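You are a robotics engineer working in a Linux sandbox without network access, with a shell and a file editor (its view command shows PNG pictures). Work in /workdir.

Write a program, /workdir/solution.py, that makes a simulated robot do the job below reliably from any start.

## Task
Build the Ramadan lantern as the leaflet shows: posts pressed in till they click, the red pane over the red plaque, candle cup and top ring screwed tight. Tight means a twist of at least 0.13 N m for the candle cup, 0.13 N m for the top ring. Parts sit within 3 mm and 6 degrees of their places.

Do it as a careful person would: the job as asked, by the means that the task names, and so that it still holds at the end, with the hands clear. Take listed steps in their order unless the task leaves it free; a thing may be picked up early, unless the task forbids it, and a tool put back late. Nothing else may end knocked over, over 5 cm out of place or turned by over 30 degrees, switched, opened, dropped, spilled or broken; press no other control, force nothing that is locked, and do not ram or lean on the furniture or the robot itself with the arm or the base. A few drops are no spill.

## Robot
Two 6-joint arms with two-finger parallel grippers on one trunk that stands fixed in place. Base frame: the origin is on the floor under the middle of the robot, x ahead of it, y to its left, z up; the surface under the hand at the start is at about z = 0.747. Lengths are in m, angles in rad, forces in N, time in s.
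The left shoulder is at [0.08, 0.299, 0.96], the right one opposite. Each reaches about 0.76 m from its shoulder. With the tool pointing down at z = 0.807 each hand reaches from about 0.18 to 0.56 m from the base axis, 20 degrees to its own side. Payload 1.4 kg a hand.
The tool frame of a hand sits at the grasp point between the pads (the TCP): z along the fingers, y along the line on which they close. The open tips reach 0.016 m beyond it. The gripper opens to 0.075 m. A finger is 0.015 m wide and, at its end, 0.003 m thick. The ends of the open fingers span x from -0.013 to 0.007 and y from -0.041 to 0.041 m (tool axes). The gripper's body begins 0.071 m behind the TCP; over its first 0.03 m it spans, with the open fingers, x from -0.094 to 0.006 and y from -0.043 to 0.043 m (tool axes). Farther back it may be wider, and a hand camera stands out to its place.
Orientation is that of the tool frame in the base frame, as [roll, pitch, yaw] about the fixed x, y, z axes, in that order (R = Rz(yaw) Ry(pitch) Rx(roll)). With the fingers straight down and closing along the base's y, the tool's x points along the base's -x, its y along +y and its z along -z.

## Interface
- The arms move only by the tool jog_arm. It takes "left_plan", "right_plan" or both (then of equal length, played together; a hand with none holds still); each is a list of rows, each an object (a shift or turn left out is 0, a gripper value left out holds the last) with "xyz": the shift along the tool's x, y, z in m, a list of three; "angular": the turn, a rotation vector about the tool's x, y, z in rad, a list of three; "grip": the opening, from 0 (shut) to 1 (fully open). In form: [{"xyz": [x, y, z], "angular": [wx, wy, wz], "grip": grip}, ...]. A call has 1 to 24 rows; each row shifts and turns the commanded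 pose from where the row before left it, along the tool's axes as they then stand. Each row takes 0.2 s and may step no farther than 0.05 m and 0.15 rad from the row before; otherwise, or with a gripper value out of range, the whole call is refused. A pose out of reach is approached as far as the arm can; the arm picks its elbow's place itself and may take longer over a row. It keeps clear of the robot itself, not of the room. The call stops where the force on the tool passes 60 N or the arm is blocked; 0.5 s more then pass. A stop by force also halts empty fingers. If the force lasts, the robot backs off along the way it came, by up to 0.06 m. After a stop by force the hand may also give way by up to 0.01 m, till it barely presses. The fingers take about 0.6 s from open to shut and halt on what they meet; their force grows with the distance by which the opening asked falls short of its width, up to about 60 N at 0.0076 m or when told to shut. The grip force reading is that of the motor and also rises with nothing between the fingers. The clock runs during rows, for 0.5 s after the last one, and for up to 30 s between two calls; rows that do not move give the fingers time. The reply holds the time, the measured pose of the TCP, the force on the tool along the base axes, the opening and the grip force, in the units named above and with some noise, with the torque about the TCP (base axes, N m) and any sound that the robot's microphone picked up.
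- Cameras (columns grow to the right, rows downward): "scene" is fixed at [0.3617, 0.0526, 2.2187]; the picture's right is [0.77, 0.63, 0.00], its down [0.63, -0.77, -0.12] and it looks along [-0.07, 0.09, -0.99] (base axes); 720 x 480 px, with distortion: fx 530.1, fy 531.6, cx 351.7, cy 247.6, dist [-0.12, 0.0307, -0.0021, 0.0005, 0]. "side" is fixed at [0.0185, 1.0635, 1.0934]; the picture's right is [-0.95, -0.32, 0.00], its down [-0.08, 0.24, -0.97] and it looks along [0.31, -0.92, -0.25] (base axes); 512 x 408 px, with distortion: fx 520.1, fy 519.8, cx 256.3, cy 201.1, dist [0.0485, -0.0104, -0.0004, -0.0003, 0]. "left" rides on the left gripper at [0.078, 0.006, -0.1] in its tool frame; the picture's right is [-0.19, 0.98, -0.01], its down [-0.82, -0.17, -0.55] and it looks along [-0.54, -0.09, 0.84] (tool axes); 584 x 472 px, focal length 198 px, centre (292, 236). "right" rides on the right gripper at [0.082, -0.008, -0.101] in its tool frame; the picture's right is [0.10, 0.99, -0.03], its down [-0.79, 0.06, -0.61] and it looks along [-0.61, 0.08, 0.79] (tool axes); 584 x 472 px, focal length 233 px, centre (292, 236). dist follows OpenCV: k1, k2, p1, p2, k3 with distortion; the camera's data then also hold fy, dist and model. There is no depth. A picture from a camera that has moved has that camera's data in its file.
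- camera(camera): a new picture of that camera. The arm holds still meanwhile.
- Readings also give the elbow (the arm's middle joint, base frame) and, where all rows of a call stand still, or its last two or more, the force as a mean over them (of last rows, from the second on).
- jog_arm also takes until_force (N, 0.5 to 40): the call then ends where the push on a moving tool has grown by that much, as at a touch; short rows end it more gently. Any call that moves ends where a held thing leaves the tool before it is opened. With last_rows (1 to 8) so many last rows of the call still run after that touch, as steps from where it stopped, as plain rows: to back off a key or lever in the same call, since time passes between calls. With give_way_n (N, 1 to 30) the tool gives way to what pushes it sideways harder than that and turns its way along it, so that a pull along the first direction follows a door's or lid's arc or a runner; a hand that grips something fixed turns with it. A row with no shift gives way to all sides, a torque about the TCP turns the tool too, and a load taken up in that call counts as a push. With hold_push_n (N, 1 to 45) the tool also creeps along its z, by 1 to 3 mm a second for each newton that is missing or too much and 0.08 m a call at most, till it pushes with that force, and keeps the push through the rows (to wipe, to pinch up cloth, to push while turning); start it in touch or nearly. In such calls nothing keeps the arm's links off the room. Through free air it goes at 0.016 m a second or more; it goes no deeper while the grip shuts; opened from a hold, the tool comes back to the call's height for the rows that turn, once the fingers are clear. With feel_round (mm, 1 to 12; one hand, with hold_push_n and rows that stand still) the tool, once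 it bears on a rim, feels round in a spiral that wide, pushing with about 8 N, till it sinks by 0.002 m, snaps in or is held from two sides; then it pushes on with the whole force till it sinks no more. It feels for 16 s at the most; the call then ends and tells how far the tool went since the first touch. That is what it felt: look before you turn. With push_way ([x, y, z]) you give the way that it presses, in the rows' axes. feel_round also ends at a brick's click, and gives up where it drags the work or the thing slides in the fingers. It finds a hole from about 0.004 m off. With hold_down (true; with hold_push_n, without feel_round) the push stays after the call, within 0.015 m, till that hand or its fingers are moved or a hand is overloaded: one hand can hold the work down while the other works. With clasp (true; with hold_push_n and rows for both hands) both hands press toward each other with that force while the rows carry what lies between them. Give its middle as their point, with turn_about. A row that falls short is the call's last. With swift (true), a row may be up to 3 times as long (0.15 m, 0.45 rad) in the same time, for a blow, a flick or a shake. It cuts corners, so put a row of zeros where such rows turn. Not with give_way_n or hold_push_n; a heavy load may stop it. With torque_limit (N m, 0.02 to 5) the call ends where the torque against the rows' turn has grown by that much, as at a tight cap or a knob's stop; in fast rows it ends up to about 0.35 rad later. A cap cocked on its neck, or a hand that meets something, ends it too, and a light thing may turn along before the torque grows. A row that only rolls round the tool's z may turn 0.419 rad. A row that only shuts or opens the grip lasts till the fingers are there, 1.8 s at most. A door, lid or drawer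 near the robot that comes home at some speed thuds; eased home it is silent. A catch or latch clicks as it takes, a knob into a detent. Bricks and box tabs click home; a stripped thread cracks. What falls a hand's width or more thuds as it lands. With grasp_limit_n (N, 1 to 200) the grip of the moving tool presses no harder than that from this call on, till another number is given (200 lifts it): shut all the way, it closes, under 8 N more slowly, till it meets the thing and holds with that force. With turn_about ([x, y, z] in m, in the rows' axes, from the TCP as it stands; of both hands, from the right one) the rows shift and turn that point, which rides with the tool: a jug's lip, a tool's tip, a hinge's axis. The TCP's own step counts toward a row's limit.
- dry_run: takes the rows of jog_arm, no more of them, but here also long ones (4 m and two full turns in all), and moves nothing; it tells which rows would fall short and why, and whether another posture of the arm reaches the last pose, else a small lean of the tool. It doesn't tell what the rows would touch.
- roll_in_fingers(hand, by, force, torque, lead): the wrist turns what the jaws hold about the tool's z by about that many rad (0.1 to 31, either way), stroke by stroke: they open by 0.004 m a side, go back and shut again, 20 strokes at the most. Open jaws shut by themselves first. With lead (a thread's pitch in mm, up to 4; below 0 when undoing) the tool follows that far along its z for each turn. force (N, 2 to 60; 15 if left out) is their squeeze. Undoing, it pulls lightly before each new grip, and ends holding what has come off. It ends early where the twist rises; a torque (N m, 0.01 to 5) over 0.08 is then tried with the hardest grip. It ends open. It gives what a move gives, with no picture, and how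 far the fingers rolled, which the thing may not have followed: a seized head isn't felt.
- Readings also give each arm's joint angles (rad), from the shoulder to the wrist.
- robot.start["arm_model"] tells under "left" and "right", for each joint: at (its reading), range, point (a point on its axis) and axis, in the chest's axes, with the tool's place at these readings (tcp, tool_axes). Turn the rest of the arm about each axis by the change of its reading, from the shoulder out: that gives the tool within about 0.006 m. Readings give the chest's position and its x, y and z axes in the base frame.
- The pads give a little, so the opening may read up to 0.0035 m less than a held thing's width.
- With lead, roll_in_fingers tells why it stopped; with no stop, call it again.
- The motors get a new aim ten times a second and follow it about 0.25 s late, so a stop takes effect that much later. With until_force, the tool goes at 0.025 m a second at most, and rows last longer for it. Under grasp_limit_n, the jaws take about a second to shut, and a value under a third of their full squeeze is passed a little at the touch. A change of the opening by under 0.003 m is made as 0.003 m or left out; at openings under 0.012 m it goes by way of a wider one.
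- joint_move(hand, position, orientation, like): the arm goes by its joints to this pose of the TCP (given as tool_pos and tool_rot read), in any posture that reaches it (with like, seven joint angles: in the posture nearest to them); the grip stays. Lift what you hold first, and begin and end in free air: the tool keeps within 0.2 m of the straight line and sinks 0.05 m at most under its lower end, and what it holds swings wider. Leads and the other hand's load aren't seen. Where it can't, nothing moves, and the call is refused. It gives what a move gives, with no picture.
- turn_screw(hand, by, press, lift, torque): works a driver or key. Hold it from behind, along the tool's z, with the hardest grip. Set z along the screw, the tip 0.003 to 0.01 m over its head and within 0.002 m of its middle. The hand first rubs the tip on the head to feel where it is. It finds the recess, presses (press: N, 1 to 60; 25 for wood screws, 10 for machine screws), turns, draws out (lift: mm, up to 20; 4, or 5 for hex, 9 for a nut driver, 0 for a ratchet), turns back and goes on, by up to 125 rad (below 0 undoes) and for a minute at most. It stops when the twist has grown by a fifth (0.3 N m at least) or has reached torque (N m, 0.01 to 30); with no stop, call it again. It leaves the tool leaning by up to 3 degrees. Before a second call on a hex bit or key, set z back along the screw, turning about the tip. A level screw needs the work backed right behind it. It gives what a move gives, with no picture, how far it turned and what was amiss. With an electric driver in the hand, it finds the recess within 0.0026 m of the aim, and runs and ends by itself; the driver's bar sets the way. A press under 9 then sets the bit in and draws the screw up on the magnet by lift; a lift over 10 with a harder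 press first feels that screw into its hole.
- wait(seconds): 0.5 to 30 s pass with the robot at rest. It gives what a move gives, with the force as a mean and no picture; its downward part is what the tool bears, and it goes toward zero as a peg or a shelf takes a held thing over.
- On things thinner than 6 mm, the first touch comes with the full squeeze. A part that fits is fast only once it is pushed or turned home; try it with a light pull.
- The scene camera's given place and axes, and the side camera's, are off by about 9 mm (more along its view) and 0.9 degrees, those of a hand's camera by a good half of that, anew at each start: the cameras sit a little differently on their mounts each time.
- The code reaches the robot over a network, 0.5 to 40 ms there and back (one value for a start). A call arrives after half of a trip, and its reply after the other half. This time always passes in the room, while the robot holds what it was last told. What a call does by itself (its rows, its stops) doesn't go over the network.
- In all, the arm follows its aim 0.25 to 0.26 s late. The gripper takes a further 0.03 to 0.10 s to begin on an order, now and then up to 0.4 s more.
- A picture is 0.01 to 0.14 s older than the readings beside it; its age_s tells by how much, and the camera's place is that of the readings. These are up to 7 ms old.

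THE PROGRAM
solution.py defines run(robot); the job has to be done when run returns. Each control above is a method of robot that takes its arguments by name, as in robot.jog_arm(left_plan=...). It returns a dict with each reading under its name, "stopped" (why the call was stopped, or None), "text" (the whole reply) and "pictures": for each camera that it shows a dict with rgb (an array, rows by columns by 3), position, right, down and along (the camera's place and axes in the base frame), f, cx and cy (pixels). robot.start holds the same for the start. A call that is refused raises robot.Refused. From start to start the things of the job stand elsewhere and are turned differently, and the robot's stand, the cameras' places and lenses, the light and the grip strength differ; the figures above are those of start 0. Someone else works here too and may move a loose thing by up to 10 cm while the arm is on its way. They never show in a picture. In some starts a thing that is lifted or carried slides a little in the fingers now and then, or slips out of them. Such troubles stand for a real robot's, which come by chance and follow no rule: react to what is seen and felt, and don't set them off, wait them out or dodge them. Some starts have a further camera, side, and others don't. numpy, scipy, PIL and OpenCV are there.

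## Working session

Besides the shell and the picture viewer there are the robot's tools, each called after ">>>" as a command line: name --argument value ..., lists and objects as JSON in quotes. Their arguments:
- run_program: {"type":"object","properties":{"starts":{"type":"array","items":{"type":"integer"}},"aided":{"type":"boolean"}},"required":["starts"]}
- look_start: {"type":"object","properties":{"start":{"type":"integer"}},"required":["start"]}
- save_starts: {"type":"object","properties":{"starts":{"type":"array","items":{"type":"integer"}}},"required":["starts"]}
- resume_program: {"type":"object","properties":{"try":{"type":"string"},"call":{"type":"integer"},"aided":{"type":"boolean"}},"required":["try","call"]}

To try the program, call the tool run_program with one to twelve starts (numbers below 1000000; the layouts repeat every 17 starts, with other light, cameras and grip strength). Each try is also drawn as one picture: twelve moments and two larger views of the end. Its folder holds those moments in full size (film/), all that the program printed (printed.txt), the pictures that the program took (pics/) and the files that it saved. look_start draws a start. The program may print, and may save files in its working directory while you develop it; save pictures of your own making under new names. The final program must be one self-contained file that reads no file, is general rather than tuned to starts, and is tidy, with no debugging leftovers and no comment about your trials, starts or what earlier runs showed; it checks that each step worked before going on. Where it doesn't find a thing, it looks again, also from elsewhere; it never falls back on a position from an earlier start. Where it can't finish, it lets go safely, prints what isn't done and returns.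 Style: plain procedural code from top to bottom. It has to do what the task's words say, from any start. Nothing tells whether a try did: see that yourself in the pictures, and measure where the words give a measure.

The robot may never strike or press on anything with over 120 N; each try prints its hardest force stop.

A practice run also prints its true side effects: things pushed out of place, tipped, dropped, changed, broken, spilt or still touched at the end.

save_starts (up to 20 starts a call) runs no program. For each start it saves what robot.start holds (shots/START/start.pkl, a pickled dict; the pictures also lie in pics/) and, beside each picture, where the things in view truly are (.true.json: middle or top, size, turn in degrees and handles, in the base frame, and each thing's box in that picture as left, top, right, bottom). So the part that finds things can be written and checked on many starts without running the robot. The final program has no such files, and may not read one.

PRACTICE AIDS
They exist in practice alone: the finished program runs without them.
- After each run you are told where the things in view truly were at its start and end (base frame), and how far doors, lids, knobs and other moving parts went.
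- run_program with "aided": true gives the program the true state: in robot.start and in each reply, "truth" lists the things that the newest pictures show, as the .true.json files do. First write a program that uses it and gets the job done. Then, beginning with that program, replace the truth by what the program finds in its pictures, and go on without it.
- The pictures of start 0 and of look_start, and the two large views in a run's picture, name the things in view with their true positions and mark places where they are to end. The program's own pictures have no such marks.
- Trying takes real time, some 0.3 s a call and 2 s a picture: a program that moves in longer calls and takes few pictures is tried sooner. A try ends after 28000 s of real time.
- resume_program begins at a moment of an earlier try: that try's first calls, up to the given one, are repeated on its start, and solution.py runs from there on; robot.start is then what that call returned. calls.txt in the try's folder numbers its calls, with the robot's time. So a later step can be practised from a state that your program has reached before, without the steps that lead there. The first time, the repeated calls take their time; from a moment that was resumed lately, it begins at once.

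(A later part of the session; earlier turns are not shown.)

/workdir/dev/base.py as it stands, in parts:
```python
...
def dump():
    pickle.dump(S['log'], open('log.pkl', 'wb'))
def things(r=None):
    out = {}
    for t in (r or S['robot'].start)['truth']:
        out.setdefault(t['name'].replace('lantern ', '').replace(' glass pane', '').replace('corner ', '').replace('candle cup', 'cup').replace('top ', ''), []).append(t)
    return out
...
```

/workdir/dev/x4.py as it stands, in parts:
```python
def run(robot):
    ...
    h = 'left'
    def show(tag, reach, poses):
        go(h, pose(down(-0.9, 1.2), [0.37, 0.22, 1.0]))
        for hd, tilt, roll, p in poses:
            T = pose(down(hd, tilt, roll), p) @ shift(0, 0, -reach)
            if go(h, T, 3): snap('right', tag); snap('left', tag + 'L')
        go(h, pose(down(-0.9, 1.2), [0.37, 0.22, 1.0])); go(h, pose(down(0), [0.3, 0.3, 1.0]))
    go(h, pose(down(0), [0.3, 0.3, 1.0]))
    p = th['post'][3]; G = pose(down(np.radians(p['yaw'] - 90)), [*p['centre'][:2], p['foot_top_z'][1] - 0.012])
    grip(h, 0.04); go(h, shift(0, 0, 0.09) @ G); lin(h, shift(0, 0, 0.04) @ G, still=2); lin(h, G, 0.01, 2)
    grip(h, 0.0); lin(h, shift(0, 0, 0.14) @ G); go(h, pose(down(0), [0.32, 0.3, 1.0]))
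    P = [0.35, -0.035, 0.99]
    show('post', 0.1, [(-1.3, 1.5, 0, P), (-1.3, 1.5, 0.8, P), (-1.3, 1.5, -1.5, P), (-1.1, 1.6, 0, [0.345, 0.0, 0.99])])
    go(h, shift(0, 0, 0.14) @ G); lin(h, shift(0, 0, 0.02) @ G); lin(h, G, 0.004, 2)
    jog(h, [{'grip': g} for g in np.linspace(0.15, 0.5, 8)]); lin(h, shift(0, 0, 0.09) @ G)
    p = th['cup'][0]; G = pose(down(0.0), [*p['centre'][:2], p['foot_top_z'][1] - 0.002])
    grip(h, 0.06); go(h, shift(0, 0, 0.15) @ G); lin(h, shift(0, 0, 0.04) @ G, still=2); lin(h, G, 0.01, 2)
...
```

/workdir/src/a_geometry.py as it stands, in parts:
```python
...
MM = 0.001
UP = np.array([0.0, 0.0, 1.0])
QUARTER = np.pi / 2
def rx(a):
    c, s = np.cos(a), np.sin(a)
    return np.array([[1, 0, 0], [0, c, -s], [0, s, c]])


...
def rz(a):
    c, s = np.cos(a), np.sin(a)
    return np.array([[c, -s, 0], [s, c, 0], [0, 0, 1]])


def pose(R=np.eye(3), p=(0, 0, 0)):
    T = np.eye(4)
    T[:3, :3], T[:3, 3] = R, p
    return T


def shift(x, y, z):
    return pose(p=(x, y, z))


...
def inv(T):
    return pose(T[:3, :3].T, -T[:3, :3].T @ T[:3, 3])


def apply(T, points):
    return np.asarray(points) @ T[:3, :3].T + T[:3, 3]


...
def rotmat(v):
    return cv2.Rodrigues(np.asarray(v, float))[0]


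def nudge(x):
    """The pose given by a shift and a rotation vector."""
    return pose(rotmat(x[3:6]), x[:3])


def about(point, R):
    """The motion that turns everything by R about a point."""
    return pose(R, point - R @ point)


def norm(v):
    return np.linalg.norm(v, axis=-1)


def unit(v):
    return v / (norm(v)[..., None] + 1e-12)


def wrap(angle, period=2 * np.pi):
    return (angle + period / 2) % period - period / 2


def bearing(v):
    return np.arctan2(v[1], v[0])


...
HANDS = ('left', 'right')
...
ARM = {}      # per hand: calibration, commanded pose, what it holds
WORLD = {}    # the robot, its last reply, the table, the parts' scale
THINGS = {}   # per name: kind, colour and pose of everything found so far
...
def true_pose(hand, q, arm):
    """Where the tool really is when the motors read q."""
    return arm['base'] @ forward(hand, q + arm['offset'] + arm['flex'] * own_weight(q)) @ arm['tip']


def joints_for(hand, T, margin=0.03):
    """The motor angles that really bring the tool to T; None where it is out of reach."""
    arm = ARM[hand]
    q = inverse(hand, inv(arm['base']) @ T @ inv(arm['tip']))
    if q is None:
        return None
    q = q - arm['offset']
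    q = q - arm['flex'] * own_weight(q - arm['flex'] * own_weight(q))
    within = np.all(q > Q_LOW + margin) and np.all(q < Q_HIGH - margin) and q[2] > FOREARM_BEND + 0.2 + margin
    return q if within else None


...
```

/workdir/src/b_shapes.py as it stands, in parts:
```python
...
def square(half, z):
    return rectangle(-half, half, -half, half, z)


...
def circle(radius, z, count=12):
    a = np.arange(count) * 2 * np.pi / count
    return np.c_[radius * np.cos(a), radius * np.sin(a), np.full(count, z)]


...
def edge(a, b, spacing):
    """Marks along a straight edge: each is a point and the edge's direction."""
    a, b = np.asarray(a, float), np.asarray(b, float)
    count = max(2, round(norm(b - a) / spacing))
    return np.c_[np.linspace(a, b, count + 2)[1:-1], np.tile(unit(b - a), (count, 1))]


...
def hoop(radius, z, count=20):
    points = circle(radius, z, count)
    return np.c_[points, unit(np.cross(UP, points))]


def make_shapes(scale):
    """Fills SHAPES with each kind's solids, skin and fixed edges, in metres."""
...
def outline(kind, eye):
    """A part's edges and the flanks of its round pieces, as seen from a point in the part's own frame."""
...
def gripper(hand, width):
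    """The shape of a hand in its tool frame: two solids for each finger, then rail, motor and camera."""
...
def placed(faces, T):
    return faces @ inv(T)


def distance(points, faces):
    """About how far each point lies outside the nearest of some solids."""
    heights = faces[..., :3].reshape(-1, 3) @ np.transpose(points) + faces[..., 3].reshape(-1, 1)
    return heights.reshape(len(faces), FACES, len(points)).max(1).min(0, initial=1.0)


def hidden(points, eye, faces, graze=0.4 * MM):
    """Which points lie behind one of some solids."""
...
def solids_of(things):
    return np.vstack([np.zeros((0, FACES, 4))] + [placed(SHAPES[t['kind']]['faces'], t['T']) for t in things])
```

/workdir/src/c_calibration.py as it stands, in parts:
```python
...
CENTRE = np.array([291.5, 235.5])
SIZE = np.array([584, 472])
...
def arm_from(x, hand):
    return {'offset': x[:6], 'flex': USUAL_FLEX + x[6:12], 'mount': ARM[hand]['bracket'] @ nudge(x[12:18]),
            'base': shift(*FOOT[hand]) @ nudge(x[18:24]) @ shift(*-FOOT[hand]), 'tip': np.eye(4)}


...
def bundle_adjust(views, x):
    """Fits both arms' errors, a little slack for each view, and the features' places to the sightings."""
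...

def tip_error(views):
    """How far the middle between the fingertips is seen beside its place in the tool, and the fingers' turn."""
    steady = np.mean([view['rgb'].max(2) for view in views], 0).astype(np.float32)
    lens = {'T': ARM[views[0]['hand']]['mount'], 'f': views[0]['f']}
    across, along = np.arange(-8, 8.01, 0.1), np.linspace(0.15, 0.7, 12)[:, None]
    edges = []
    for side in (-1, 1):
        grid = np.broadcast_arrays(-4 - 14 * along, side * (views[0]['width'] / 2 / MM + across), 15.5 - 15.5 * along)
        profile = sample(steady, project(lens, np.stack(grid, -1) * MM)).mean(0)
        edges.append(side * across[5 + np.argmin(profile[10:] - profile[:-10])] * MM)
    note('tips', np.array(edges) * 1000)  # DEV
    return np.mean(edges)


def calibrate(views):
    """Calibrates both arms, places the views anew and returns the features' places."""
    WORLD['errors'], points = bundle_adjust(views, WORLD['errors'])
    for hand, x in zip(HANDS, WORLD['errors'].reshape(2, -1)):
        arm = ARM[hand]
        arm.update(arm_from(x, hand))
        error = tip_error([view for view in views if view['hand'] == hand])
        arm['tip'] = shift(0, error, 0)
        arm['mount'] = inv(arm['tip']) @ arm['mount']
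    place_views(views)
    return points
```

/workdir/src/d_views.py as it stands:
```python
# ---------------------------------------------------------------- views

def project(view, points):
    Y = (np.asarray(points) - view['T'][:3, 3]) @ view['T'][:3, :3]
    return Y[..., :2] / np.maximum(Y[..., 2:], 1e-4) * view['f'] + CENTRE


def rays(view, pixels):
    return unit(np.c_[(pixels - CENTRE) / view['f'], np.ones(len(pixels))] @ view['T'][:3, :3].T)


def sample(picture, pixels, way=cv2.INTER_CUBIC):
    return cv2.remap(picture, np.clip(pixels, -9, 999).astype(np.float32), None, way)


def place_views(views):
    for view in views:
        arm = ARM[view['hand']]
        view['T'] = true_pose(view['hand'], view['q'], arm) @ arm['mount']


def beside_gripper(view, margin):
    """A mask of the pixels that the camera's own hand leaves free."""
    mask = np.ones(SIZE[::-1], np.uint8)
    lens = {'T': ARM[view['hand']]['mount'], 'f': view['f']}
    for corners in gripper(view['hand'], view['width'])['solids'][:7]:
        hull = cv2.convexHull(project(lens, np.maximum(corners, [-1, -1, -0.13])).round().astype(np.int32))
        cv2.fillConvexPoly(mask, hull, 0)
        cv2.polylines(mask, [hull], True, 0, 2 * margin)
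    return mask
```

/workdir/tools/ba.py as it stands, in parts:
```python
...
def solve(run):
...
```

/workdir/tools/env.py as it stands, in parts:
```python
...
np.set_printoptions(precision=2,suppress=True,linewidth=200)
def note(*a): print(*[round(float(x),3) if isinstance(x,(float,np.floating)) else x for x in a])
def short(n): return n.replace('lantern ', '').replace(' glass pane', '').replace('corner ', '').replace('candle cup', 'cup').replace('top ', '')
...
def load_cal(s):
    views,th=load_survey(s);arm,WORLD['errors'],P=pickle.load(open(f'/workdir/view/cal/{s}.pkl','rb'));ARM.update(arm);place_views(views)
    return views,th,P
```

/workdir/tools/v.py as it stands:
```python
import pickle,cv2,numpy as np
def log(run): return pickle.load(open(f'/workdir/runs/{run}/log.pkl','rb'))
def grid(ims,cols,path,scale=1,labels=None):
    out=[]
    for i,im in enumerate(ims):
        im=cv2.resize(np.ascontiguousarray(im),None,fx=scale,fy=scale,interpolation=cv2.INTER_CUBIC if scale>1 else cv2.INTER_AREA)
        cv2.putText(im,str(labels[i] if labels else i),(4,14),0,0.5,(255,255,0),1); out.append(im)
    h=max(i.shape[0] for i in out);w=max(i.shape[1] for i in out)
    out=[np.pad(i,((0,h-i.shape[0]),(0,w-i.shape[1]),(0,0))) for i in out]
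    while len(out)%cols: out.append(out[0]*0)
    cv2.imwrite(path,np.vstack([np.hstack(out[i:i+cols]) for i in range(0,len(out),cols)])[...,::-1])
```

View /workdir/view/a.png

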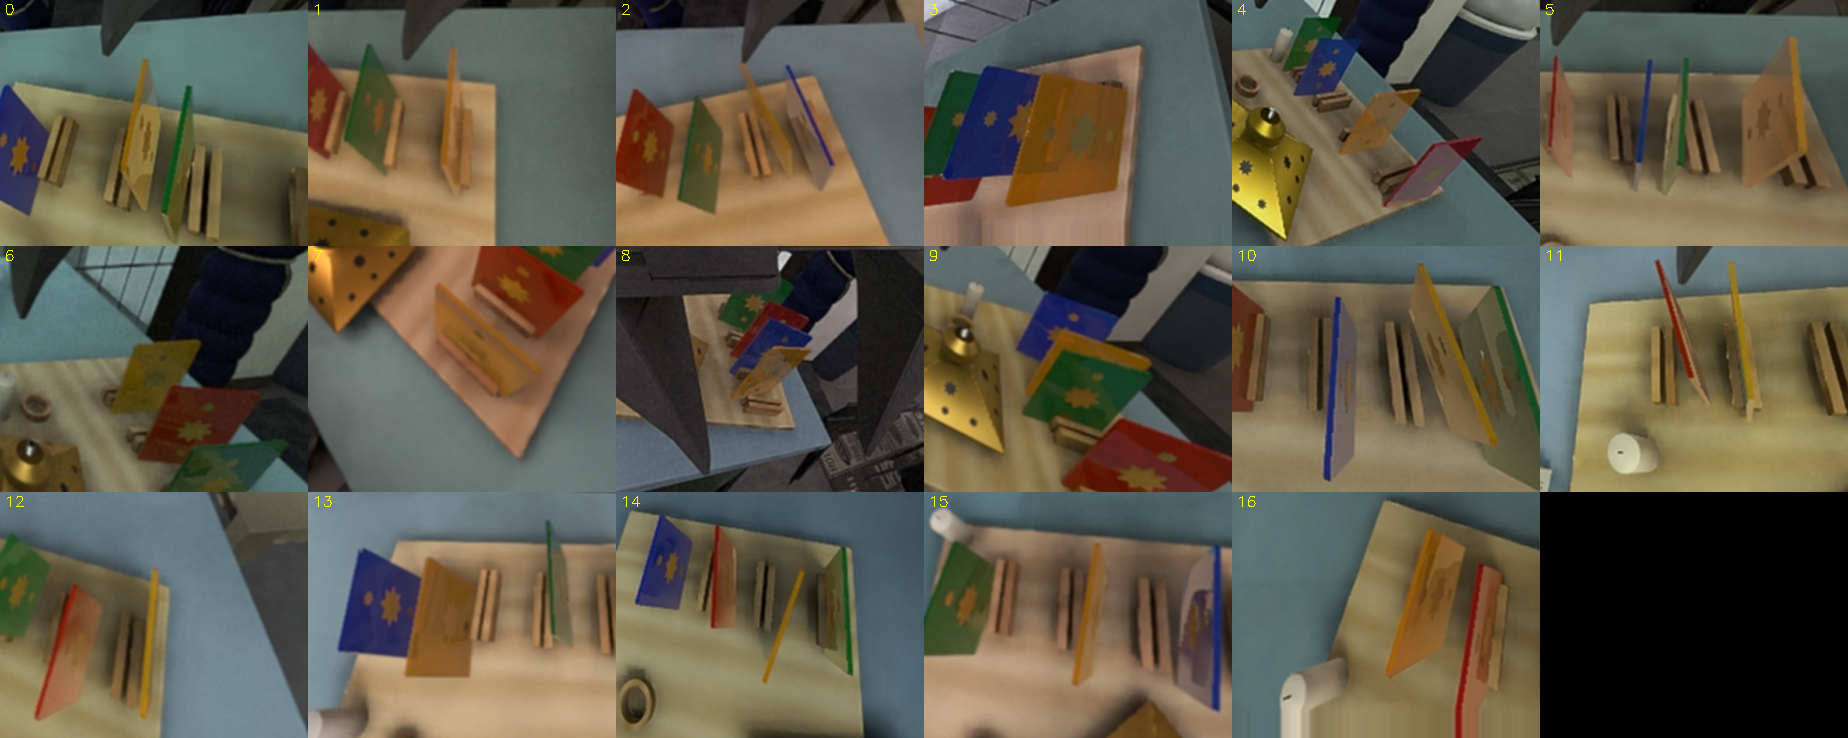

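View /workdir/view/b.png

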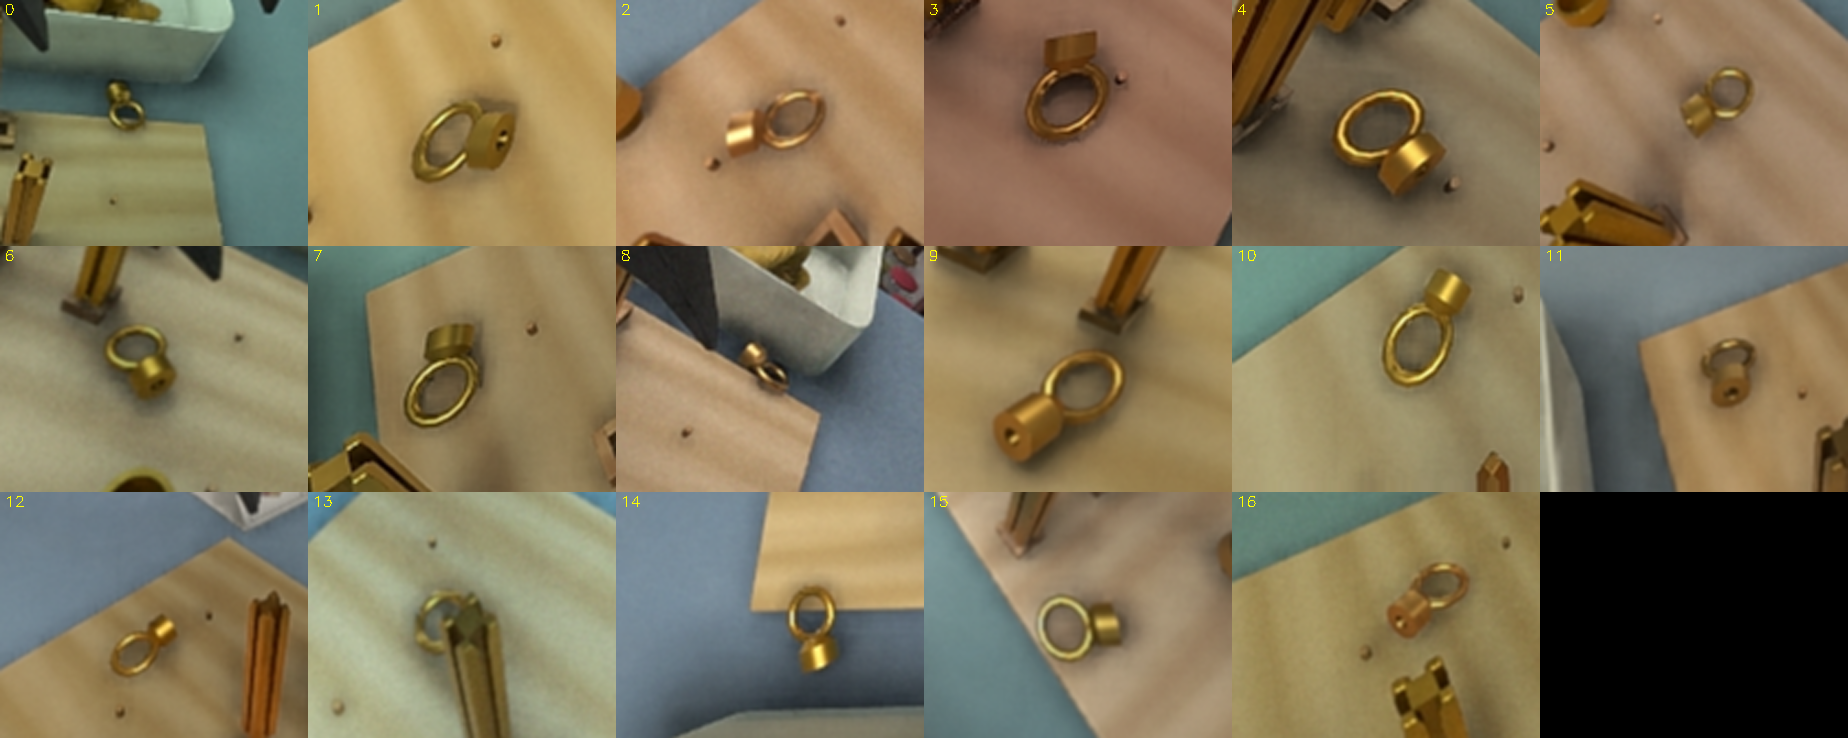

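```bash
cd /workdir; python3 - <<'E'
import re
s=open('src/c_calibration.py').read()
s=s[:s.index('def tip_error')]+'''def calibrate(views):
    """Calibrates both arms, places the views anew and returns the features' places."""
    WORLD['errors'], points = bundle_adjust(views, WORLD['errors'])
    for hand, x in zip(HANDS, WORLD['errors'].reshape(2, -1)):
        ARM[hand].update(arm_from(x, hand))
    place_views(views)
    return points


'''
s=s.replace(", 'tip': np.eye(4)}","}")
open('src/c_calibration.py','w').write(s)
s=open('src/a_geometry.py').read().replace(" @ arm['tip']","").replace(" @ inv(arm['tip'])","");open('src/a_geometry.py','w').write(s)
s=open('tools/env.py').read().replace("ARM.update(arm);place_views(views)\n    return views,th,P","[ARM[h].update(arm_from(x,h)) for h,x in zip(HANDS,WORLD['errors'].reshape(2,-1))];place_views(views)\n    return views,th,P").replace("    th={}\n","    th={}\n    for v in views: v['hands']=np.zeros((0,FACES,4))\n");open('tools/env.py','w').write(s)
E
cat >> src/d_views.py <<'E'
def in_frame(pixels, margin):
    return np.all((pixels > margin) & (pixels < SIZE - 1 - margin), axis=-1)


def in_the_way(view, others):
    """The solids that may hide something in a view: both hands and the other things."""
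    hand = placed(gripper(view['hand'], view['width'])['faces'], view['T'] @ inv(ARM[view['hand']]['mount']))
    return np.vstack([np.vstack([hand[:7], view['hands']]) - [0, 0, 0, 1.5 * MM], solids_of(others)])


def share_seen(view, points, others):
    seen = in_frame(project(view, points), 6)
    return (seen & ~hidden(points, view['T'][:3, 3], in_the_way(view, others))).mean() if seen.any() else 0.0


def skin(thing):
    return apply(thing['T'], SHAPES[thing['kind']]['skin'])


def middle(thing):
    own = SHAPES[thing['kind']]['skin']
    return apply(thing['T'], (own.min(0) + own.max(0)) / 2)


def all_but(*things):
    return [thing for thing in THINGS.values() if not any(thing is other for other in things)]


def best_views(thing, views, count):
    points, others = skin(thing)[::4], all_but(thing)
    worth = np.array([share_seen(view, points, others) / norm(view['T'][:3, 3] - middle(thing)) for view in views])
    return [views[i] for i in np.argsort(-worth)[:count] if worth[i] > 0.25 * worth.max()]


# ---------------------------------------------------------------- fitting shapes to edges

def edges_near(view, things, reach, blockers):
    """Looks across each visible mark for an edge: the marks' places, their offsets in pixels, the edges'
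    strength, and how the offsets change with the marks' places and with a shift of the picture."""
    eye, marks = view['T'][:3, 3], []
    for thing in things:
        own = outline(thing['kind'], apply(inv(thing['T']), eye))
        marks.append(np.c_[apply(thing['T'], own[:, :3]), own[:, 3:] @ thing['T'][:3, :3].T])
    marks = np.vstack(marks)
    marks = marks[in_frame(project(view, marks[:, :3]), reach + 3) & ~hidden(marks[:, :3], eye, solids_of(things))]
    marks = marks[~hidden(marks[:, :3], eye, blockers)]
    if len(marks) < 4:
        return None
    points, pixels = marks[:, :3], project(view, marks[:, :3])
    along = unit(project(view, points + 1e-4 * marks[:, 3:]) - pixels)
    across, steps = along[:, ::-1] * [-1, 1], np.arange(-reach - 1, reach + 1.01, 0.5)
    rows = [16 * np.sqrt(sample(view['rgb'], (pixels + k * along)[:, None] + steps[:, None] * across[:, None]) + 4.0)
            for k in (-1, 0, 1)]
    profile = sum(rows) / 3
    slope = norm(profile[:, 2:] - profile[:, :-2])
    clean = slope[:, 1:-1] - norm(rows[2] - rows[0])[:, 2:-2] / 2
    peak = (slope[:, 1:-1] >= slope[:, :-2]) & (slope[:, 1:-1] > slope[:, 2:])
    i, k = np.arange(len(points)), (peak * np.clip(clean, 0, 25) * np.exp(-0.7 * (steps[2:-2] / reach) ** 2)).argmax(1)
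    a, b, c = slope[i, k], slope[i, k + 1], slope[i, k + 2]
    offset = steps[k + 2] + 0.25 * np.clip((a - c) / np.minimum(a - 2 * b + c, -1e-6), -1, 1)
    by_place = np.c_[across * view['f'], -(across * (pixels - CENTRE)).sum(1)] @ view['T'][:3, :3].T
    by_place /= ((points - eye) @ view['T'][:3, 2])[:, None]
    return points, offset, peak[i, k] * np.clip((clean[i, k] - 2.5) / 8, 0, 1), by_place, across


def fit(things, views, spread, reaches=(3, 2, 1.5), frame=None, growth=1e-6):
    """Moves some things together till their edges meet those in the views. The spread tells how far they may
    shift (mm) and turn (degrees) along the frame's axes. Returns the share of their edges that was met, and
    how much larger than their shapes they seem."""
    frame = pose(p=middle(things[0])) if frame is None else frame
    spread = np.r_[np.multiply(spread, np.repeat([MM, np.pi / 180], 3)), growth, np.full(2 * len(views), 0.2)]
    blockers = [in_the_way(view, all_but(*things)) for view in views]
    moved, size = np.zeros(len(spread)), len(spread)
    for reach in reaches:
        J, offsets, weights = [np.zeros((0, size))], [], []
        for n, view in enumerate(views):
            seen = edges_near(view, things, reach, blockers[n])
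            if seen:
                points, offset, strength, by_place, across = seen
                arm, by_place = apply(inv(frame), points), by_place @ frame[:3, :3]
                J.append(np.zeros((len(points), size)))
                J[-1][:, :7] = np.c_[by_place, np.cross(arm, by_place), (arm * by_place).sum(1)]
                J[-1][:, 7 + 2 * n:9 + 2 * n] = across
                offsets.extend(offset)
                weights.extend(strength)
        J, offsets, weights, step = np.vstack(J), np.array(offsets), np.array(weights), np.zeros(size)
        for scale in reach * np.array([1, 0.6, 0.4, 0.3, 0.3]):
            trust = weights / (1 + ((offsets - J @ step) / (1.5 * scale)) ** 2) ** 2 / 0.6 ** 2
            step = np.linalg.solve((J.T * trust) @ J + np.diag(spread ** -2.0),
                                   J.T @ (trust * offsets) - moved / spread ** 2)
        moved[:6] += step[:6]
        for thing in things:
            thing['T'] = frame @ nudge(step) @ inv(frame) @ thing['T']
        frame = frame @ shift(*step[:3])
    return (weights * (np.abs(offsets - J @ step) < 0.7)).sum() / (len(weights) + 10), step[6]


# ---------------------------------------------------------------- finding things by colour and shape

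CELL = 0.003
PANE_COLOURS = ('red', 'green', 'blue', 'yellow')


def learn_greys(views):
    """Each camera's colour cast, from its own grey fingers."""
    for hand in HANDS:
        own = [view for view in views if view['hand'] == hand]
        fingers = cv2.erode(1 - beside_gripper(own[0], 1), np.ones((25, 25), np.uint8)) > 0
        grey = np.median([np.median(view['rgb'][fingers], axis=0) / np.median(view['rgb'][fingers]) for view in own], 0)
        ARM[hand]['grey'] = (grey / grey.mean()).astype(np.float32)


def likeness(view, colour):
    """How much each pixel looks like a colour, from 0 to 1."""
    r, g, b = np.log(view['rgb'] / ARM[view['hand']]['grey'] + 6).transpose(2, 0, 1)
    if colour == 'red':
        value = np.minimum(r - g - 0.4, 2 * (r - g) - 1.15 * (r - b)) / 0.5
    elif colour == 'green':
        value = (g - np.maximum(r, b + 0.1)) / 0.3
    elif colour == 'blue':
        value = (b - g - 0.3) / 0.4
    elif colour == 'white':
        value = np.exp(np.minimum(r, b)) / 200
    elif colour == 'warm':
        value = (r - b) / 0.25
    else:
        value = np.minimum(r - b - 0.45, 4 * (0.66 * (r - b) - r + g)) / 0.9
    return np.clip(value, 0, 1)


def seen_on(plane, size, cell, view, picture):
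    """A picture as it falls on a plane; rows run along the plane's x, columns along its y."""
    P = (inv(view['T']) @ plane)[:3]
    H = np.array([[view['f'], 0, CENTRE[0]], [0, view['f'], CENTRE[1]], [0, 0, 1]]) @ (P[:, [1, 0, 3]] * [cell, cell, 1])
    flat = cv2.warpPerspective(picture, H, (size[1], size[0]), flags=cv2.INTER_LINEAR | cv2.WARP_INVERSE_MAP)
    flat[H[2, 0] * np.arange(size[1]) + H[2, 1] * np.arange(size[0])[:, None] + H[2, 2] < 0.02] = 0
    return flat


def colour_volume(views, colour, corner, size):
    """For each cell of a box, how much it looks like the colour in all views together."""
    total = np.zeros((size[2], size[0], size[1], 2), np.float32)
    cells = np.indices(size[:2]).transpose(1, 2, 0) * CELL + corner[:2]
    for view in views:
        free = beside_gripper(view, 3).astype(np.float32)
        both = np.dstack([free * np.sqrt(likeness(view, colour)), free])
        nearness = np.exp(-(norm(cells - view['T'][:2, 3]) / 0.33) ** 2).astype(np.float32)[..., None]
        for level in range(size[2]):
            total[level] += nearness * seen_on(shift(*corner + 2 * CELL * level * UP), size, CELL, view, both)
    return np.ascontiguousarray(((total[..., 0] / (total[..., 1] + 0.02)) ** 3).transpose(1, 2, 0))


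def resting(kind, lying):
    """A part's pose on a level top, with its middle over the origin."""
    thing = {'kind': kind, 'T': pose(rx(lying * np.radians(104 if kind == 'ring' else 90)))}
    return shift(*-middle(thing)[:2], -skin(thing)[:, 2].min()) @ thing['T']


def likely_poses(kind, lying, volume, corner, count):
    """Poses at which a part is filled with its colour while the space around it is not, best first."""
    rest, cell = {'kind': kind, 'T': resting(kind, lying)}, np.array([CELL, CELL, 2 * CELL])
    cloud = np.random.default_rng(0).uniform(skin(rest).min(0) - [0.02, 0.02, 0], skin(rest).max(0) + 0.02, (30000, 3))
    cloud = cloud[cloud[:, 2] > 0.1 * cloud[:, 2].max()]
    gap = distance(cloud, solids_of([rest]))
    inside, around = cloud[(gap < 0) & (gap > -0.008)][:100], cloud[(gap > 0.004) & (gap < 0.012)][:150]
    strides, found = np.array(volume.strides) // volume.itemsize, []
    filled = cv2.blur(volume[:, :, int((inside[:, 2].mean() + 0.009) / cell[2])], (7, 7))
    filled[:30], filled[-30:], filled[:, :30], filled[:, -30:] = 0, 0, 0, 0
    spots = np.argwhere(filled > max(0.02, np.sort(filled.ravel())[-min(12000, filled.size)]))
    turns = 1 if kind in ('cup', 'candle') and not lying else 24 if lying or kind == 'pane' else 9
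    for turn in np.arange(turns) * 2 * np.pi / turns / (1 if lying else SYMMETRY[kind] or 1):
        for level in (0, 1, 2):
            at = (spots @ strides[:2] + level)[:, None]
            fill, halo = (volume.ravel().take(at + (points @ rz(turn).T / cell).round().astype(int) @ strides,
                                              mode='clip') for points in (inside, around))
            score = np.sqrt(fill).mean(1) - np.sqrt(np.sqrt((halo ** 2).mean(1)))
            found.append(np.c_[score, spots, np.tile([level, turn], (len(spots), 1))])
    found, poses = np.vstack(found), []
    while len(found) and len(poses) < count:
        best = found[found[:, 0].argmax()]
        poses.append((best[0], pose(rz(best[4]), corner + best[1:4] * cell) @ rest['T']))
        found = found[norm(found[:, 1:3] - best[1:3]) * CELL > 0.02]
    return poses


E
cat >> tools/env.py <<'E'
def draw(v,things,zoom=4,pad=14,size=360):
    M=[]
    for t in things:
        o=outline(t['kind'],apply(inv(t['T']),v['T'][:3,3]));M.append(apply(t['T'],o[:,:3]))
    M=np.vstack(M);ok=~hidden(M,v['T'][:3,3],np.vstack([solids_of(things),in_the_way(v,all_but(*things))]))
    uv=project(v,M);a=np.clip(uv.min(0)-pad,0,[570,460]).astype(int);b=np.clip(uv.max(0)+pad,a+8,[584,472]).astype(int)
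    zoom=size/max(b-a)
    im=cv2.resize((255*(v['rgb'][a[1]:b[1],a[0]:b[0]]/255.)**0.8).astype(np.uint8),None,fx=zoom,fy=zoom,interpolation=cv2.INTER_CUBIC)
    for p in (uv[ok]-a+0.5)*zoom-0.5:
        if np.abs(p).max()<5000: cv2.circle(im,tuple(np.round(p*16).astype(int)),12,(0,255,255),-1,cv2.LINE_AA,4)
    return im[::-1,::-1]
E
cat > /tmp/a.py <<'E'
exec(open('/workdir/tools/env.py').read())
ims=[]
for s in map(int,sys.argv[1:]):
    views,th,P=load_cal(s);learn_greys(views);t=time.time()
    make_shapes(th['plinth'][0]['size'][0]/0.132)
    corner=np.array([-0.1,-0.62,th['plinth'][0]['foot_top_z'][0]]);size=(340,510,27)
    out=[]
    for col,kinds in (('gold',['plinth','roof','post','cup','ring','pane']),('white',['candle']),('red',['pane']),('green',['pane']),('blue',['pane'])):
        V=colour_volume(views,col,corner,size)
        if col=='gold': ims+=[np.dstack([(255*np.sqrt(V[:,:,l])).astype(np.uint8) for l in (3,7,18)])]
        for k in kinds:
            L=likely_poses(k,k=='ring',V,corner,40);name=k if k!='pane' else col.replace('gold','yellow')
            for tt in th[name]:
                d=[norm((middle({'kind':k,'T':T})-tt['centre'])[:2]) for _,T in L];i=int(np.argmax(np.array(d)<0.018)) if min(d)<0.018 else -1
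                out.append(f"{name}:{i}({L[i][0]:.2f})")
    print(s,round(time.time()-t),' '.join(out))
grid(ims,3,'view/a.png')
E
python3 /tmp/a.py 1 4 11
```

```text
1 68 plinth:0(0.23) roof:1(0.23) post:3(0.26) post:2(0.30) post:0(0.36) post:1(0.34) cup:0(0.38) ring:0(0.42) yellow:0(0.18) candle:2(0.11) red:0(0.06) green:0(0.08) blue:15(-0.12)
4 64 plinth:1(0.19) roof:0(0.32) post:2(0.48) post:3(0.44) post:1(0.53) post:0(0.54) cup:0(0.47) ring:0(0.42) yellow:-1(0.02) candle:0(0.14) red:0(0.17) green:0(0.08) blue:3(0.06)
11 67 plinth:2(0.05) roof:6(0.09) post:3(0.24) post:2(0.27) post:0(0.38) post:1(0.36) cup:-1(0.05) ring:0(0.31) yellow:2(0.12) candle:-1(0.04) red:-1(-0.08) green:-1(-0.02) blue:-1(-0.08)
```

View /workdir/view/a.png

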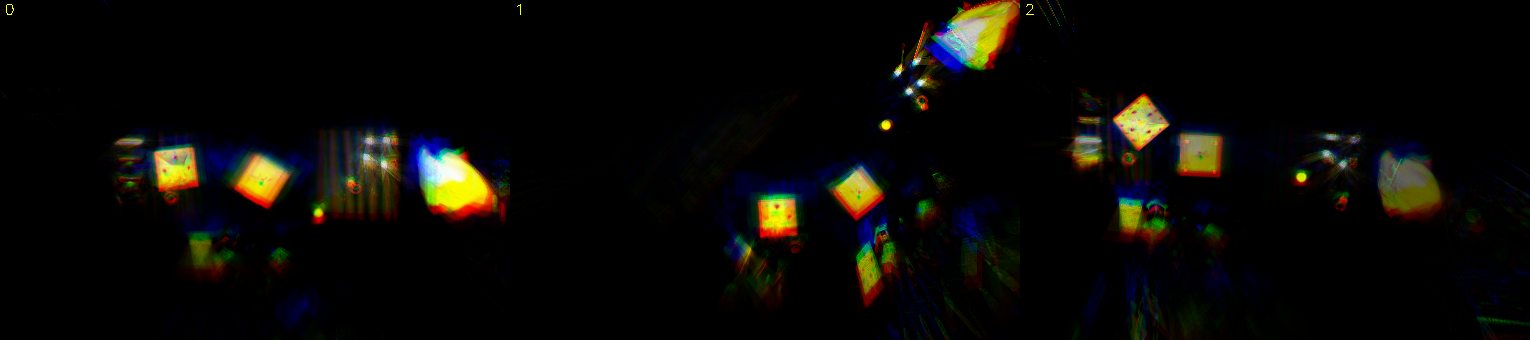

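```bash
cd /workdir; python3 - <<'E'
s=open('src/d_views.py').read()
i=s.index('# ---------------------------------------------------------------- finding things')
open('src/d_views.py','w').write(s[:i])
t=s[i:s.index('def colour_volume')].replace("CELL = 0.003\n","CELL = 0.003\nWHOLE_TABLE = np.array([[-0.12, -0.65], [0.9, 0.92]])\n")
t+='''def mosaic(views, picture_of, planes, size, cell=CELL):
    """The mean of the views' pictures on some planes. Near pixels count most, hand and leaflet not at all."""
    total = None
    coarse = np.indices((59, 73))[::-1].reshape(2, -1).T * 8 + 3.5
    for view in views:
        way = rays(view, coarse)
        level = abs(planes[0][2, 2]) > 0.9
        nearness = np.exp(-0.7 * (norm(way[:, :2]) / np.maximum(-way[:, 2], 0.01)) ** 2) if level else way[:, 0] ** 0
        weight = cv2.resize(nearness.reshape(59, 73).astype(np.float32), SIZE) * beside_gripper(view, 3)
        if level and 'leaflet' in THINGS:
            behind = hidden(view['T'][:3, 3] + 2 * way, view['T'][:3, 3], solids_of([THINGS['leaflet']]))
            weight *= cv2.resize((~behind).reshape(59, 73).astype(np.float32), SIZE)
        weighted = np.dstack([np.atleast_3d(picture_of(view)) * weight[..., None], weight]).astype(np.float32)
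        if total is None:
            total = np.zeros((len(planes), *size, weighted.shape[2]), np.float32)
        below = apply(inv(planes[0]), view['T'][:3, 3])[:2]
        low, high = np.clip((below + [[-0.5], [0.5]]) / cell, 0, size).astype(int)
        for plane, part in zip(planes, total[:, low[0]:high[0], low[1]:high[1]]):
            if part.size:
                part += seen_on(plane @ shift(*low * cell, 0), high - low, cell, view, weighted)
    return total[..., :-1] / (total[..., -1:] + 0.02)


def area(box, height):
    """The corner and the size in cells of a level grid at a height over the table."""
    return np.r_[box[0], WORLD['table'] + height], ((box[1] - box[0]) / CELL).astype(int)


def box_around(point, reach):
    return point[:2] + np.array([[-reach], [reach]])


def colour_volume(views, colour, box, heights):
    corner, size = area(box, 0)
    planes = [shift(*corner + height * UP) for height in heights]
    return mosaic(views, lambda view: np.sqrt(likeness(view, colour)), planes, size)[..., 0]


def level_edges(views, box, height):
    """The level edges at a height, as complex numbers: twice the angle of the edge's normal, and as their
    length how well the views agree on it."""
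    corner, size = area(box, height)
    plane = shift(*corner - [CELL / 4, CELL / 4, 0])
    total, count = 0, 0.7
    for view in views:
        both = seen_on(plane, 2 * size, CELL / 2, view, np.dstack([view['rgb'], beside_gripper(view, 3)]))
        free, flat = cv2.erode(both[..., 3], np.ones((5, 5), np.uint8)), np.sqrt(both[..., :3] + np.float32(4))
        twice = ((cv2.Sobel(flat, -1, 0, 1) + 1j * cv2.Sobel(flat, -1, 1, 0)) ** 2).sum(2)
        total, count = total + free * twice / (np.abs(twice) + 4), count + free
    return (total / count).reshape(size[0], 2, size[1], 2).mean((1, 3))


def resting(kind, lying):
    """A part's pose on a level top, with its middle over the origin."""
    thing = {'kind': kind, 'T': pose(rx(lying * np.radians(104 if kind == 'ring' else 90)))}
    return shift(*-middle(thing)[:2], -skin(thing)[:, 2].min()) @ thing['T']


def best_cells(values, count):
    return np.column_stack(np.unravel_index(np.argsort(-values.ravel())[:count], values.shape))


def look_up(grid, cells, offsets):
    strides = np.array(grid.strides) // grid.itemsize
    return grid.ravel().take((cells @ strides[-2:])[:, None] + offsets.round().astype(int) @ strides, mode='clip')


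def scores_by_body(kind, lying, volume):
    """Rows of score, cell, height and turn: how far a part there is full of its colour and the space round it not."""
    rest = {'kind': kind, 'T': resting(kind, lying)}
    cloud = np.random.default_rng(0).uniform(skin(rest).min(0) - [0.02, 0.02, 0], skin(rest).max(0) + 0.02, (20000, 3))
    cloud = cloud[cloud[:, 2] > 0.1 * cloud[:, 2].max()]
    gap = distance(cloud, solids_of([rest]))
    inside, around = cloud[(gap < 0) & (gap > -0.008)][:90], cloud[(gap > 0.006) & (gap < 0.016)][:130]
    layer = volume[int((inside[:, 2].mean() + 0.009) / (2 * CELL))]
    width = 2 * int(np.ptp(inside[:, :2], axis=0).min() / CELL / 2) + 1
    cells = best_cells(cv2.blur(layer, (width, width)) - cv2.blur(layer, (2 * width + 5, 2 * width + 5)), 2500)
    turns = np.arange(24) * np.pi / 12 if lying else np.arange(9 if SYMMETRY[kind] else 1) * np.pi / 18
    rows, root = [], np.sqrt(volume)
    for turn in turns:
        for height in (0, BOARD * WORLD['mm']):
            fill, halo = (look_up(root, cells, (points @ rz(turn).T + height * UP)[:, [2, 0, 1]] / CELL / [2, 1, 1])
                          for points in (inside, around))
            score = fill.mean(1) - np.square(np.square(halo)).mean(1) ** 0.25
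            rows.append(np.c_[score, cells, np.tile([height, turn], (len(cells), 1))])
    return np.vstack(rows)


def scores_by_rim(kind, colour, views, box):
    """The same for a standing pane or candle, from its top edge and the colour just under it."""
    mm, rows = WORLD['mm'], []
    marks = edge([-PANE_HALF, 0, PANE_TOP], [PANE_HALF, 0, PANE_TOP], 3) if kind == 'pane' else hoop(11, CANDLE_TOP)
    for height in (0, BOARD * mm):
        top = height + marks[0, 2] * mm
        edges, tint = level_edges(views, box, top), colour_volume(views, colour, box, [top - 3 * mm])[0]
        cells = best_cells(cv2.blur(np.abs(edges), (3, 3) if kind == 'pane' else (9, 9)) * tint ** 2, 2000)
        for turn in np.arange(48 if kind == 'pane' else 1) * np.pi / 48:
            offsets, along = (marks[:, :3] @ rz(turn).T)[:, :2] * mm / CELL, marks[:, 3:] @ rz(turn).T
            met = (-look_up(edges, cells, offsets) * (along[:, 0] - 1j * along[:, 1]) ** 2).real.mean(1)
            score = met * look_up(tint, cells, 0.7 * offsets).mean(1) ** (1 if kind == 'pane' else 3)
            rows.append(np.c_[score, cells, np.tile([height, turn], (len(cells), 1))])
    return np.vstack(rows)


def settle(thing, views):
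    """Fits a thing that is known only roughly, from several turns; returns the share of its edges that was met."""
    views, start, kind, tried = best_views(thing, views, 8), thing['T'], thing['kind'], []
    lean = {'roof': 5, 'ring': 15, 'plinth': 1}.get(kind, 0.3)
    for turn in {'post': (0, 0.4, 0.8, 1.2), 'ring': (0, 0.35, -0.35)}.get(kind, (0,)):
        thing['T'] = about(middle({**thing, 'T': start}), rz(turn)) @ start
        reaches = (8, 6, 4, 3, 2) if kind in ('plinth', 'roof') else (4, 3, 2)
        tried.append((fit([thing], views[:5], (6, 6, 6, lean, lean, 15), reaches)[0], thing['T']))
    thing['T'] = max(tried, key=lambda pair: pair[0])[1]
    return fit([thing], views, (4, 4, 4, lean, lean, 10))[0]


def search(name, kind, colour, views, box, rows, lying=False):
    """Tries the best-scoring poses that no other thing takes up, and notes the one that fits best."""
    corner, best = area(box, 0)[0], (0.0, None)
    THINGS.pop(name, None)
    taken, tries, first = solids_of(THINGS.values()), 0, None
    while len(rows) and tries < 5 and best[0] < 0.6:
        row = rows[rows[:, 0].argmax()]
        rows = rows[norm(rows[:, 1:3] - row[1:3]) * CELL > 0.015]
        thing = {'name': name, 'kind': kind, 'colour': colour,
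                 'T': pose(rz(row[4]), corner + row[1:4] * [CELL, CELL, 1]) @ resting(kind, lying)}
        if distance(middle(thing)[None], taken)[0] > 0.008:
            first = row[0] if first is None else first
            if best[0] > 0.3 and row[0] < 0.5 * first:
                break
            tries, score = tries + 1, settle(thing, views)
            note('   try', name, row[0], middle(thing) * 1000, score, level=2)  # DEV
            best = max(best, (score, thing), key=lambda pair: pair[0])
    if best[0] > 0.25:
        THINGS[name] = best[1]
        THINGS[name]['score'] = best[0]  # DEV
    return name in THINGS


def colour_of(name):
    return {'candle': 'white'}.get(name, name if name in PANE_COLOURS else 'brass')


def kind_of(name):
    return 'pane' if name in PANE_COLOURS else name.split()[0]


def nearest_views(views, point, count):
    seeing = [view for view in views if share_seen(view, point[None], [])]
    return sorted(seeing, key=lambda view: norm(view['T'][:3, 3] - point))[:count]


def find_parts(names, views, box):
    """Looks for some parts within a box on the table; returns the names of those that it misses."""
    brass = None
    for name in names:
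        kind, colour = kind_of(name), colour_of(name)
        if colour == 'brass':
            if brass is None:
                brass = colour_volume(views, colour, box, np.arange(27) * 2 * CELL) ** 3
            search(name, kind, colour, views, box, scores_by_body(kind, kind == 'ring', brass), kind == 'ring')
        else:
            near = nearest_views(views, np.r_[box.mean(0), WORLD['table'] + 0.06], 14) or views
            search(name, kind, colour, views, box, scores_by_rim(kind, colour, near, box))
    return [name for name in names if name not in THINGS]


def find_leaflet(views, points):
    """Finds the leaning plane that holds most features, then the white page in it."""
    points = points[(np.abs(points[:, 2] - WORLD['table'] - 0.15) < 0.12) & (norm(points[:, :2]) < 1.1)]
    best = (0, None)
    for turn in np.radians(np.arange(-170, -10, 0.5)):
        R = rz(turn) @ rx(QUARTER - PAGE_LEAN)
        depth = points @ R[:, 2]
        close = np.exp(-((depth - depth[:, None]) / 0.004) ** 2)
        if close.sum(1).max() > best[0]:
            best = (close.sum(1).max(), pose(R, np.average(points, 0, close[close.sum(1).argmax()])))
    plane = best[1] @ shift(-0.45, -0.3, 0)
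    white = mosaic(views, lambda view: likeness(view, 'white'), [plane], np.array([300, 200]))[0, ..., 0]
    cell = best_cells(cv2.blur(white, (round(PAGE_HEIGHT * MM / CELL), round(2 * PAGE_HALF * MM / CELL))), 1)[0]
    T = plane @ shift(*cell * CELL - [0, PAGE_HEIGHT * MM / 2], 0) @ pose(rx(PAGE_LEAN - QUARTER))
    leaflet = THINGS['leaflet'] = {'name': 'leaflet', 'kind': 'leaflet', 'T': T}
    return fit([leaflet], best_views(leaflet, views, 12), (10, 10, 10, 1, 1, 2), (10, 6, 4, 2))[0]


def level_on_plinth(views):
    """Takes the parts' size from the plinth, and turns the frame so that the plinth stands level in it."""
    plinth = THINGS['plinth']
    for _ in range(3):
        growth = fit([plinth], best_views(plinth, views, 20), (4, 4, 4, 2, 2, 3), (3, 2), growth=0.05)[1]
        make_shapes(WORLD['mm'] / MM * (1 + growth))
    motion = about(plinth['T'][:3, 3], rotmat(np.cross(plinth['T'][:3, 2], UP)))
    for holder, key in [(arm, 'base') for arm in ARM.values()] + [(thing, 'T') for thing in THINGS.values()]:
        holder[key] = motion @ holder[key]
    place_views(views)
    WORLD['table'] = plinth['T'][2, 3]


def where_panes_stand(views):
    """A box round the place that shows most red, green and blue at the height of the panes."""
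    tints = [colour_volume(views, colour, WHOLE_TABLE, [0.1])[0] ** 3 for colour in PANE_COLOURS[:3]]
    cell = best_cells(sum(np.sqrt(cv2.GaussianBlur(tint, (0, 0), 25)) for tint in tints), 1)[0]
    return box_around(WHOLE_TABLE[0] + cell * CELL, 0.3)


'''
open('src/e_finding.py','w').write(t)
s=open('tools/env.py').read().replace("def note(*a): print(","VERB=[1]\ndef note(*a,level=1):\n    if level<=VERB[0]: print(");open('tools/env.py','w').write(s)
E
cat > tools/det.py <<'E'
exec(open('/workdir/tools/env.py').read())
VERB[0]=int(os.environ.get('V',1))
for s in map(int,sys.argv[1:]):
    views,th,P=load_cal(s);learn_greys(views);t=[time.time()];WORLD['table']=0.75
    sc=find_leaflet(views,P);THINGS['leaflet']['score']=sc
    find_parts(['plinth'],views,WHOLE_TABLE);level_on_plinth(views);t.append(time.time())
    miss=find_parts(['roof','post 1','post 2','post 3','post 4','cup','ring'],views,WHOLE_TABLE);t.append(time.time())
    miss+=find_parts([*PANE_COLOURS,'candle'],views,where_panes_stand(views));t.append(time.time())
    names=[n for n in THINGS if n.split()[0] in th and n!='leaflet'];A=np.array([middle(THINGS[n]) for n in names]);W=np.eye(4)
    for it in range(4):
        TT=[min(th[n.split()[0]],key=lambda t:norm(apply(W,a)-t['centre'])) for n,a in zip(names,A)];B=np.array([t['centre'] for t in TT])
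        w=norm(apply(W,A)-B)<[0.05,0.02,0.01,0.006][it];a,b=A[w].mean(0),B[w].mean(0)
        R=Rotation.align_vectors(np.r_[B[w]-b,[UP*9]],np.r_[A[w]-a,[UP*9]])[0].as_matrix();W=pose(R,b-R@a)
    out=[]
    for n,a,tt in zip(names,A,TT):
        k=THINGS[n]['kind'];dy=np.degrees(wrap(bearing((W@THINGS[n]['T'])[:3,0])-np.radians(tt['yaw']),2*np.pi/SYMMETRY[k])) if SYMMETRY[k] else 0
        e=(apply(W,a)-tt['centre'])*1000
        out.append(f"{n[:2]} {THINGS[n]['score']*100:.0f}"+(f"[{e[0]:.0f} {e[1]:.0f} {e[2]:.0f} y{dy:.0f}]" if np.abs(e).max()>2 or abs(dy)>3 else ''))
    print(s,np.diff(t).round(),f"lf {sc:.2f} s {WORLD['mm']*1000/(th['plinth'][0]['size'][0]/0.132):.3f}",miss,' '.join(out),flush=True)
    pickle.dump((ARM,WORLD,THINGS,W),open(f'view/cal/d{s}.pkl','wb'))
grid([draw(v,[t],size=300) for n,t in THINGS.items() if n not in('post 2','post 3','post 4','blue') for v in best_views(t,views,3)[::2]],6,'view/a.png')
E
V=2 python3 tools/det.py 1
```

```text
   try plinth 0.258 [445.78 163.65 760.58] 0.692
   try roof 0.312 [435.97 166.23 812.26] 0.332
   try roof 0.267 [407.99 -91.27 803.4 ] 0.684
   try post 1 0.384 [390.04 530.59 817.73] 0.649
   try post 2 0.362 [368.92 477.81 817.93] 0.659
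   try post 3 0.329 [319.68 487.16 819.27] 0.691
   try post 4 0.286 [317.94 537.96 817.  ] 0.695
   try cup 0.442 [543.19 332.45 771.56] 0.782
   try ring 0.457 [464.39 443.67 764.43] 0.721
   try red 0.759 [ 444.5  -230.88  811.66] 0.549
   try red 0.513 [ 443.61 -245.67  813.04] 0.195
   try red 0.464 [ 442.6  -217.61  814.22] 0.212
   try green 0.716 [ 384.16 -231.34  809.98] 0.626
   try blue 0.724 [ 480.23 -225.29  812.09] 0.632
   try yellow 0.587 [ 324.14 -231.34  811.02] 0.658
   try candle 0.343 [ 566.14 -271.32  788.99] 0.66
1 [7. 7. 7.] lf 0.49 s 0.998 [] pl 69 ro 68 po 65 po 66 po 69 po 69 cu 78 ri 72 re 55 gr 63 bl 63 ye 66 ca 66
```

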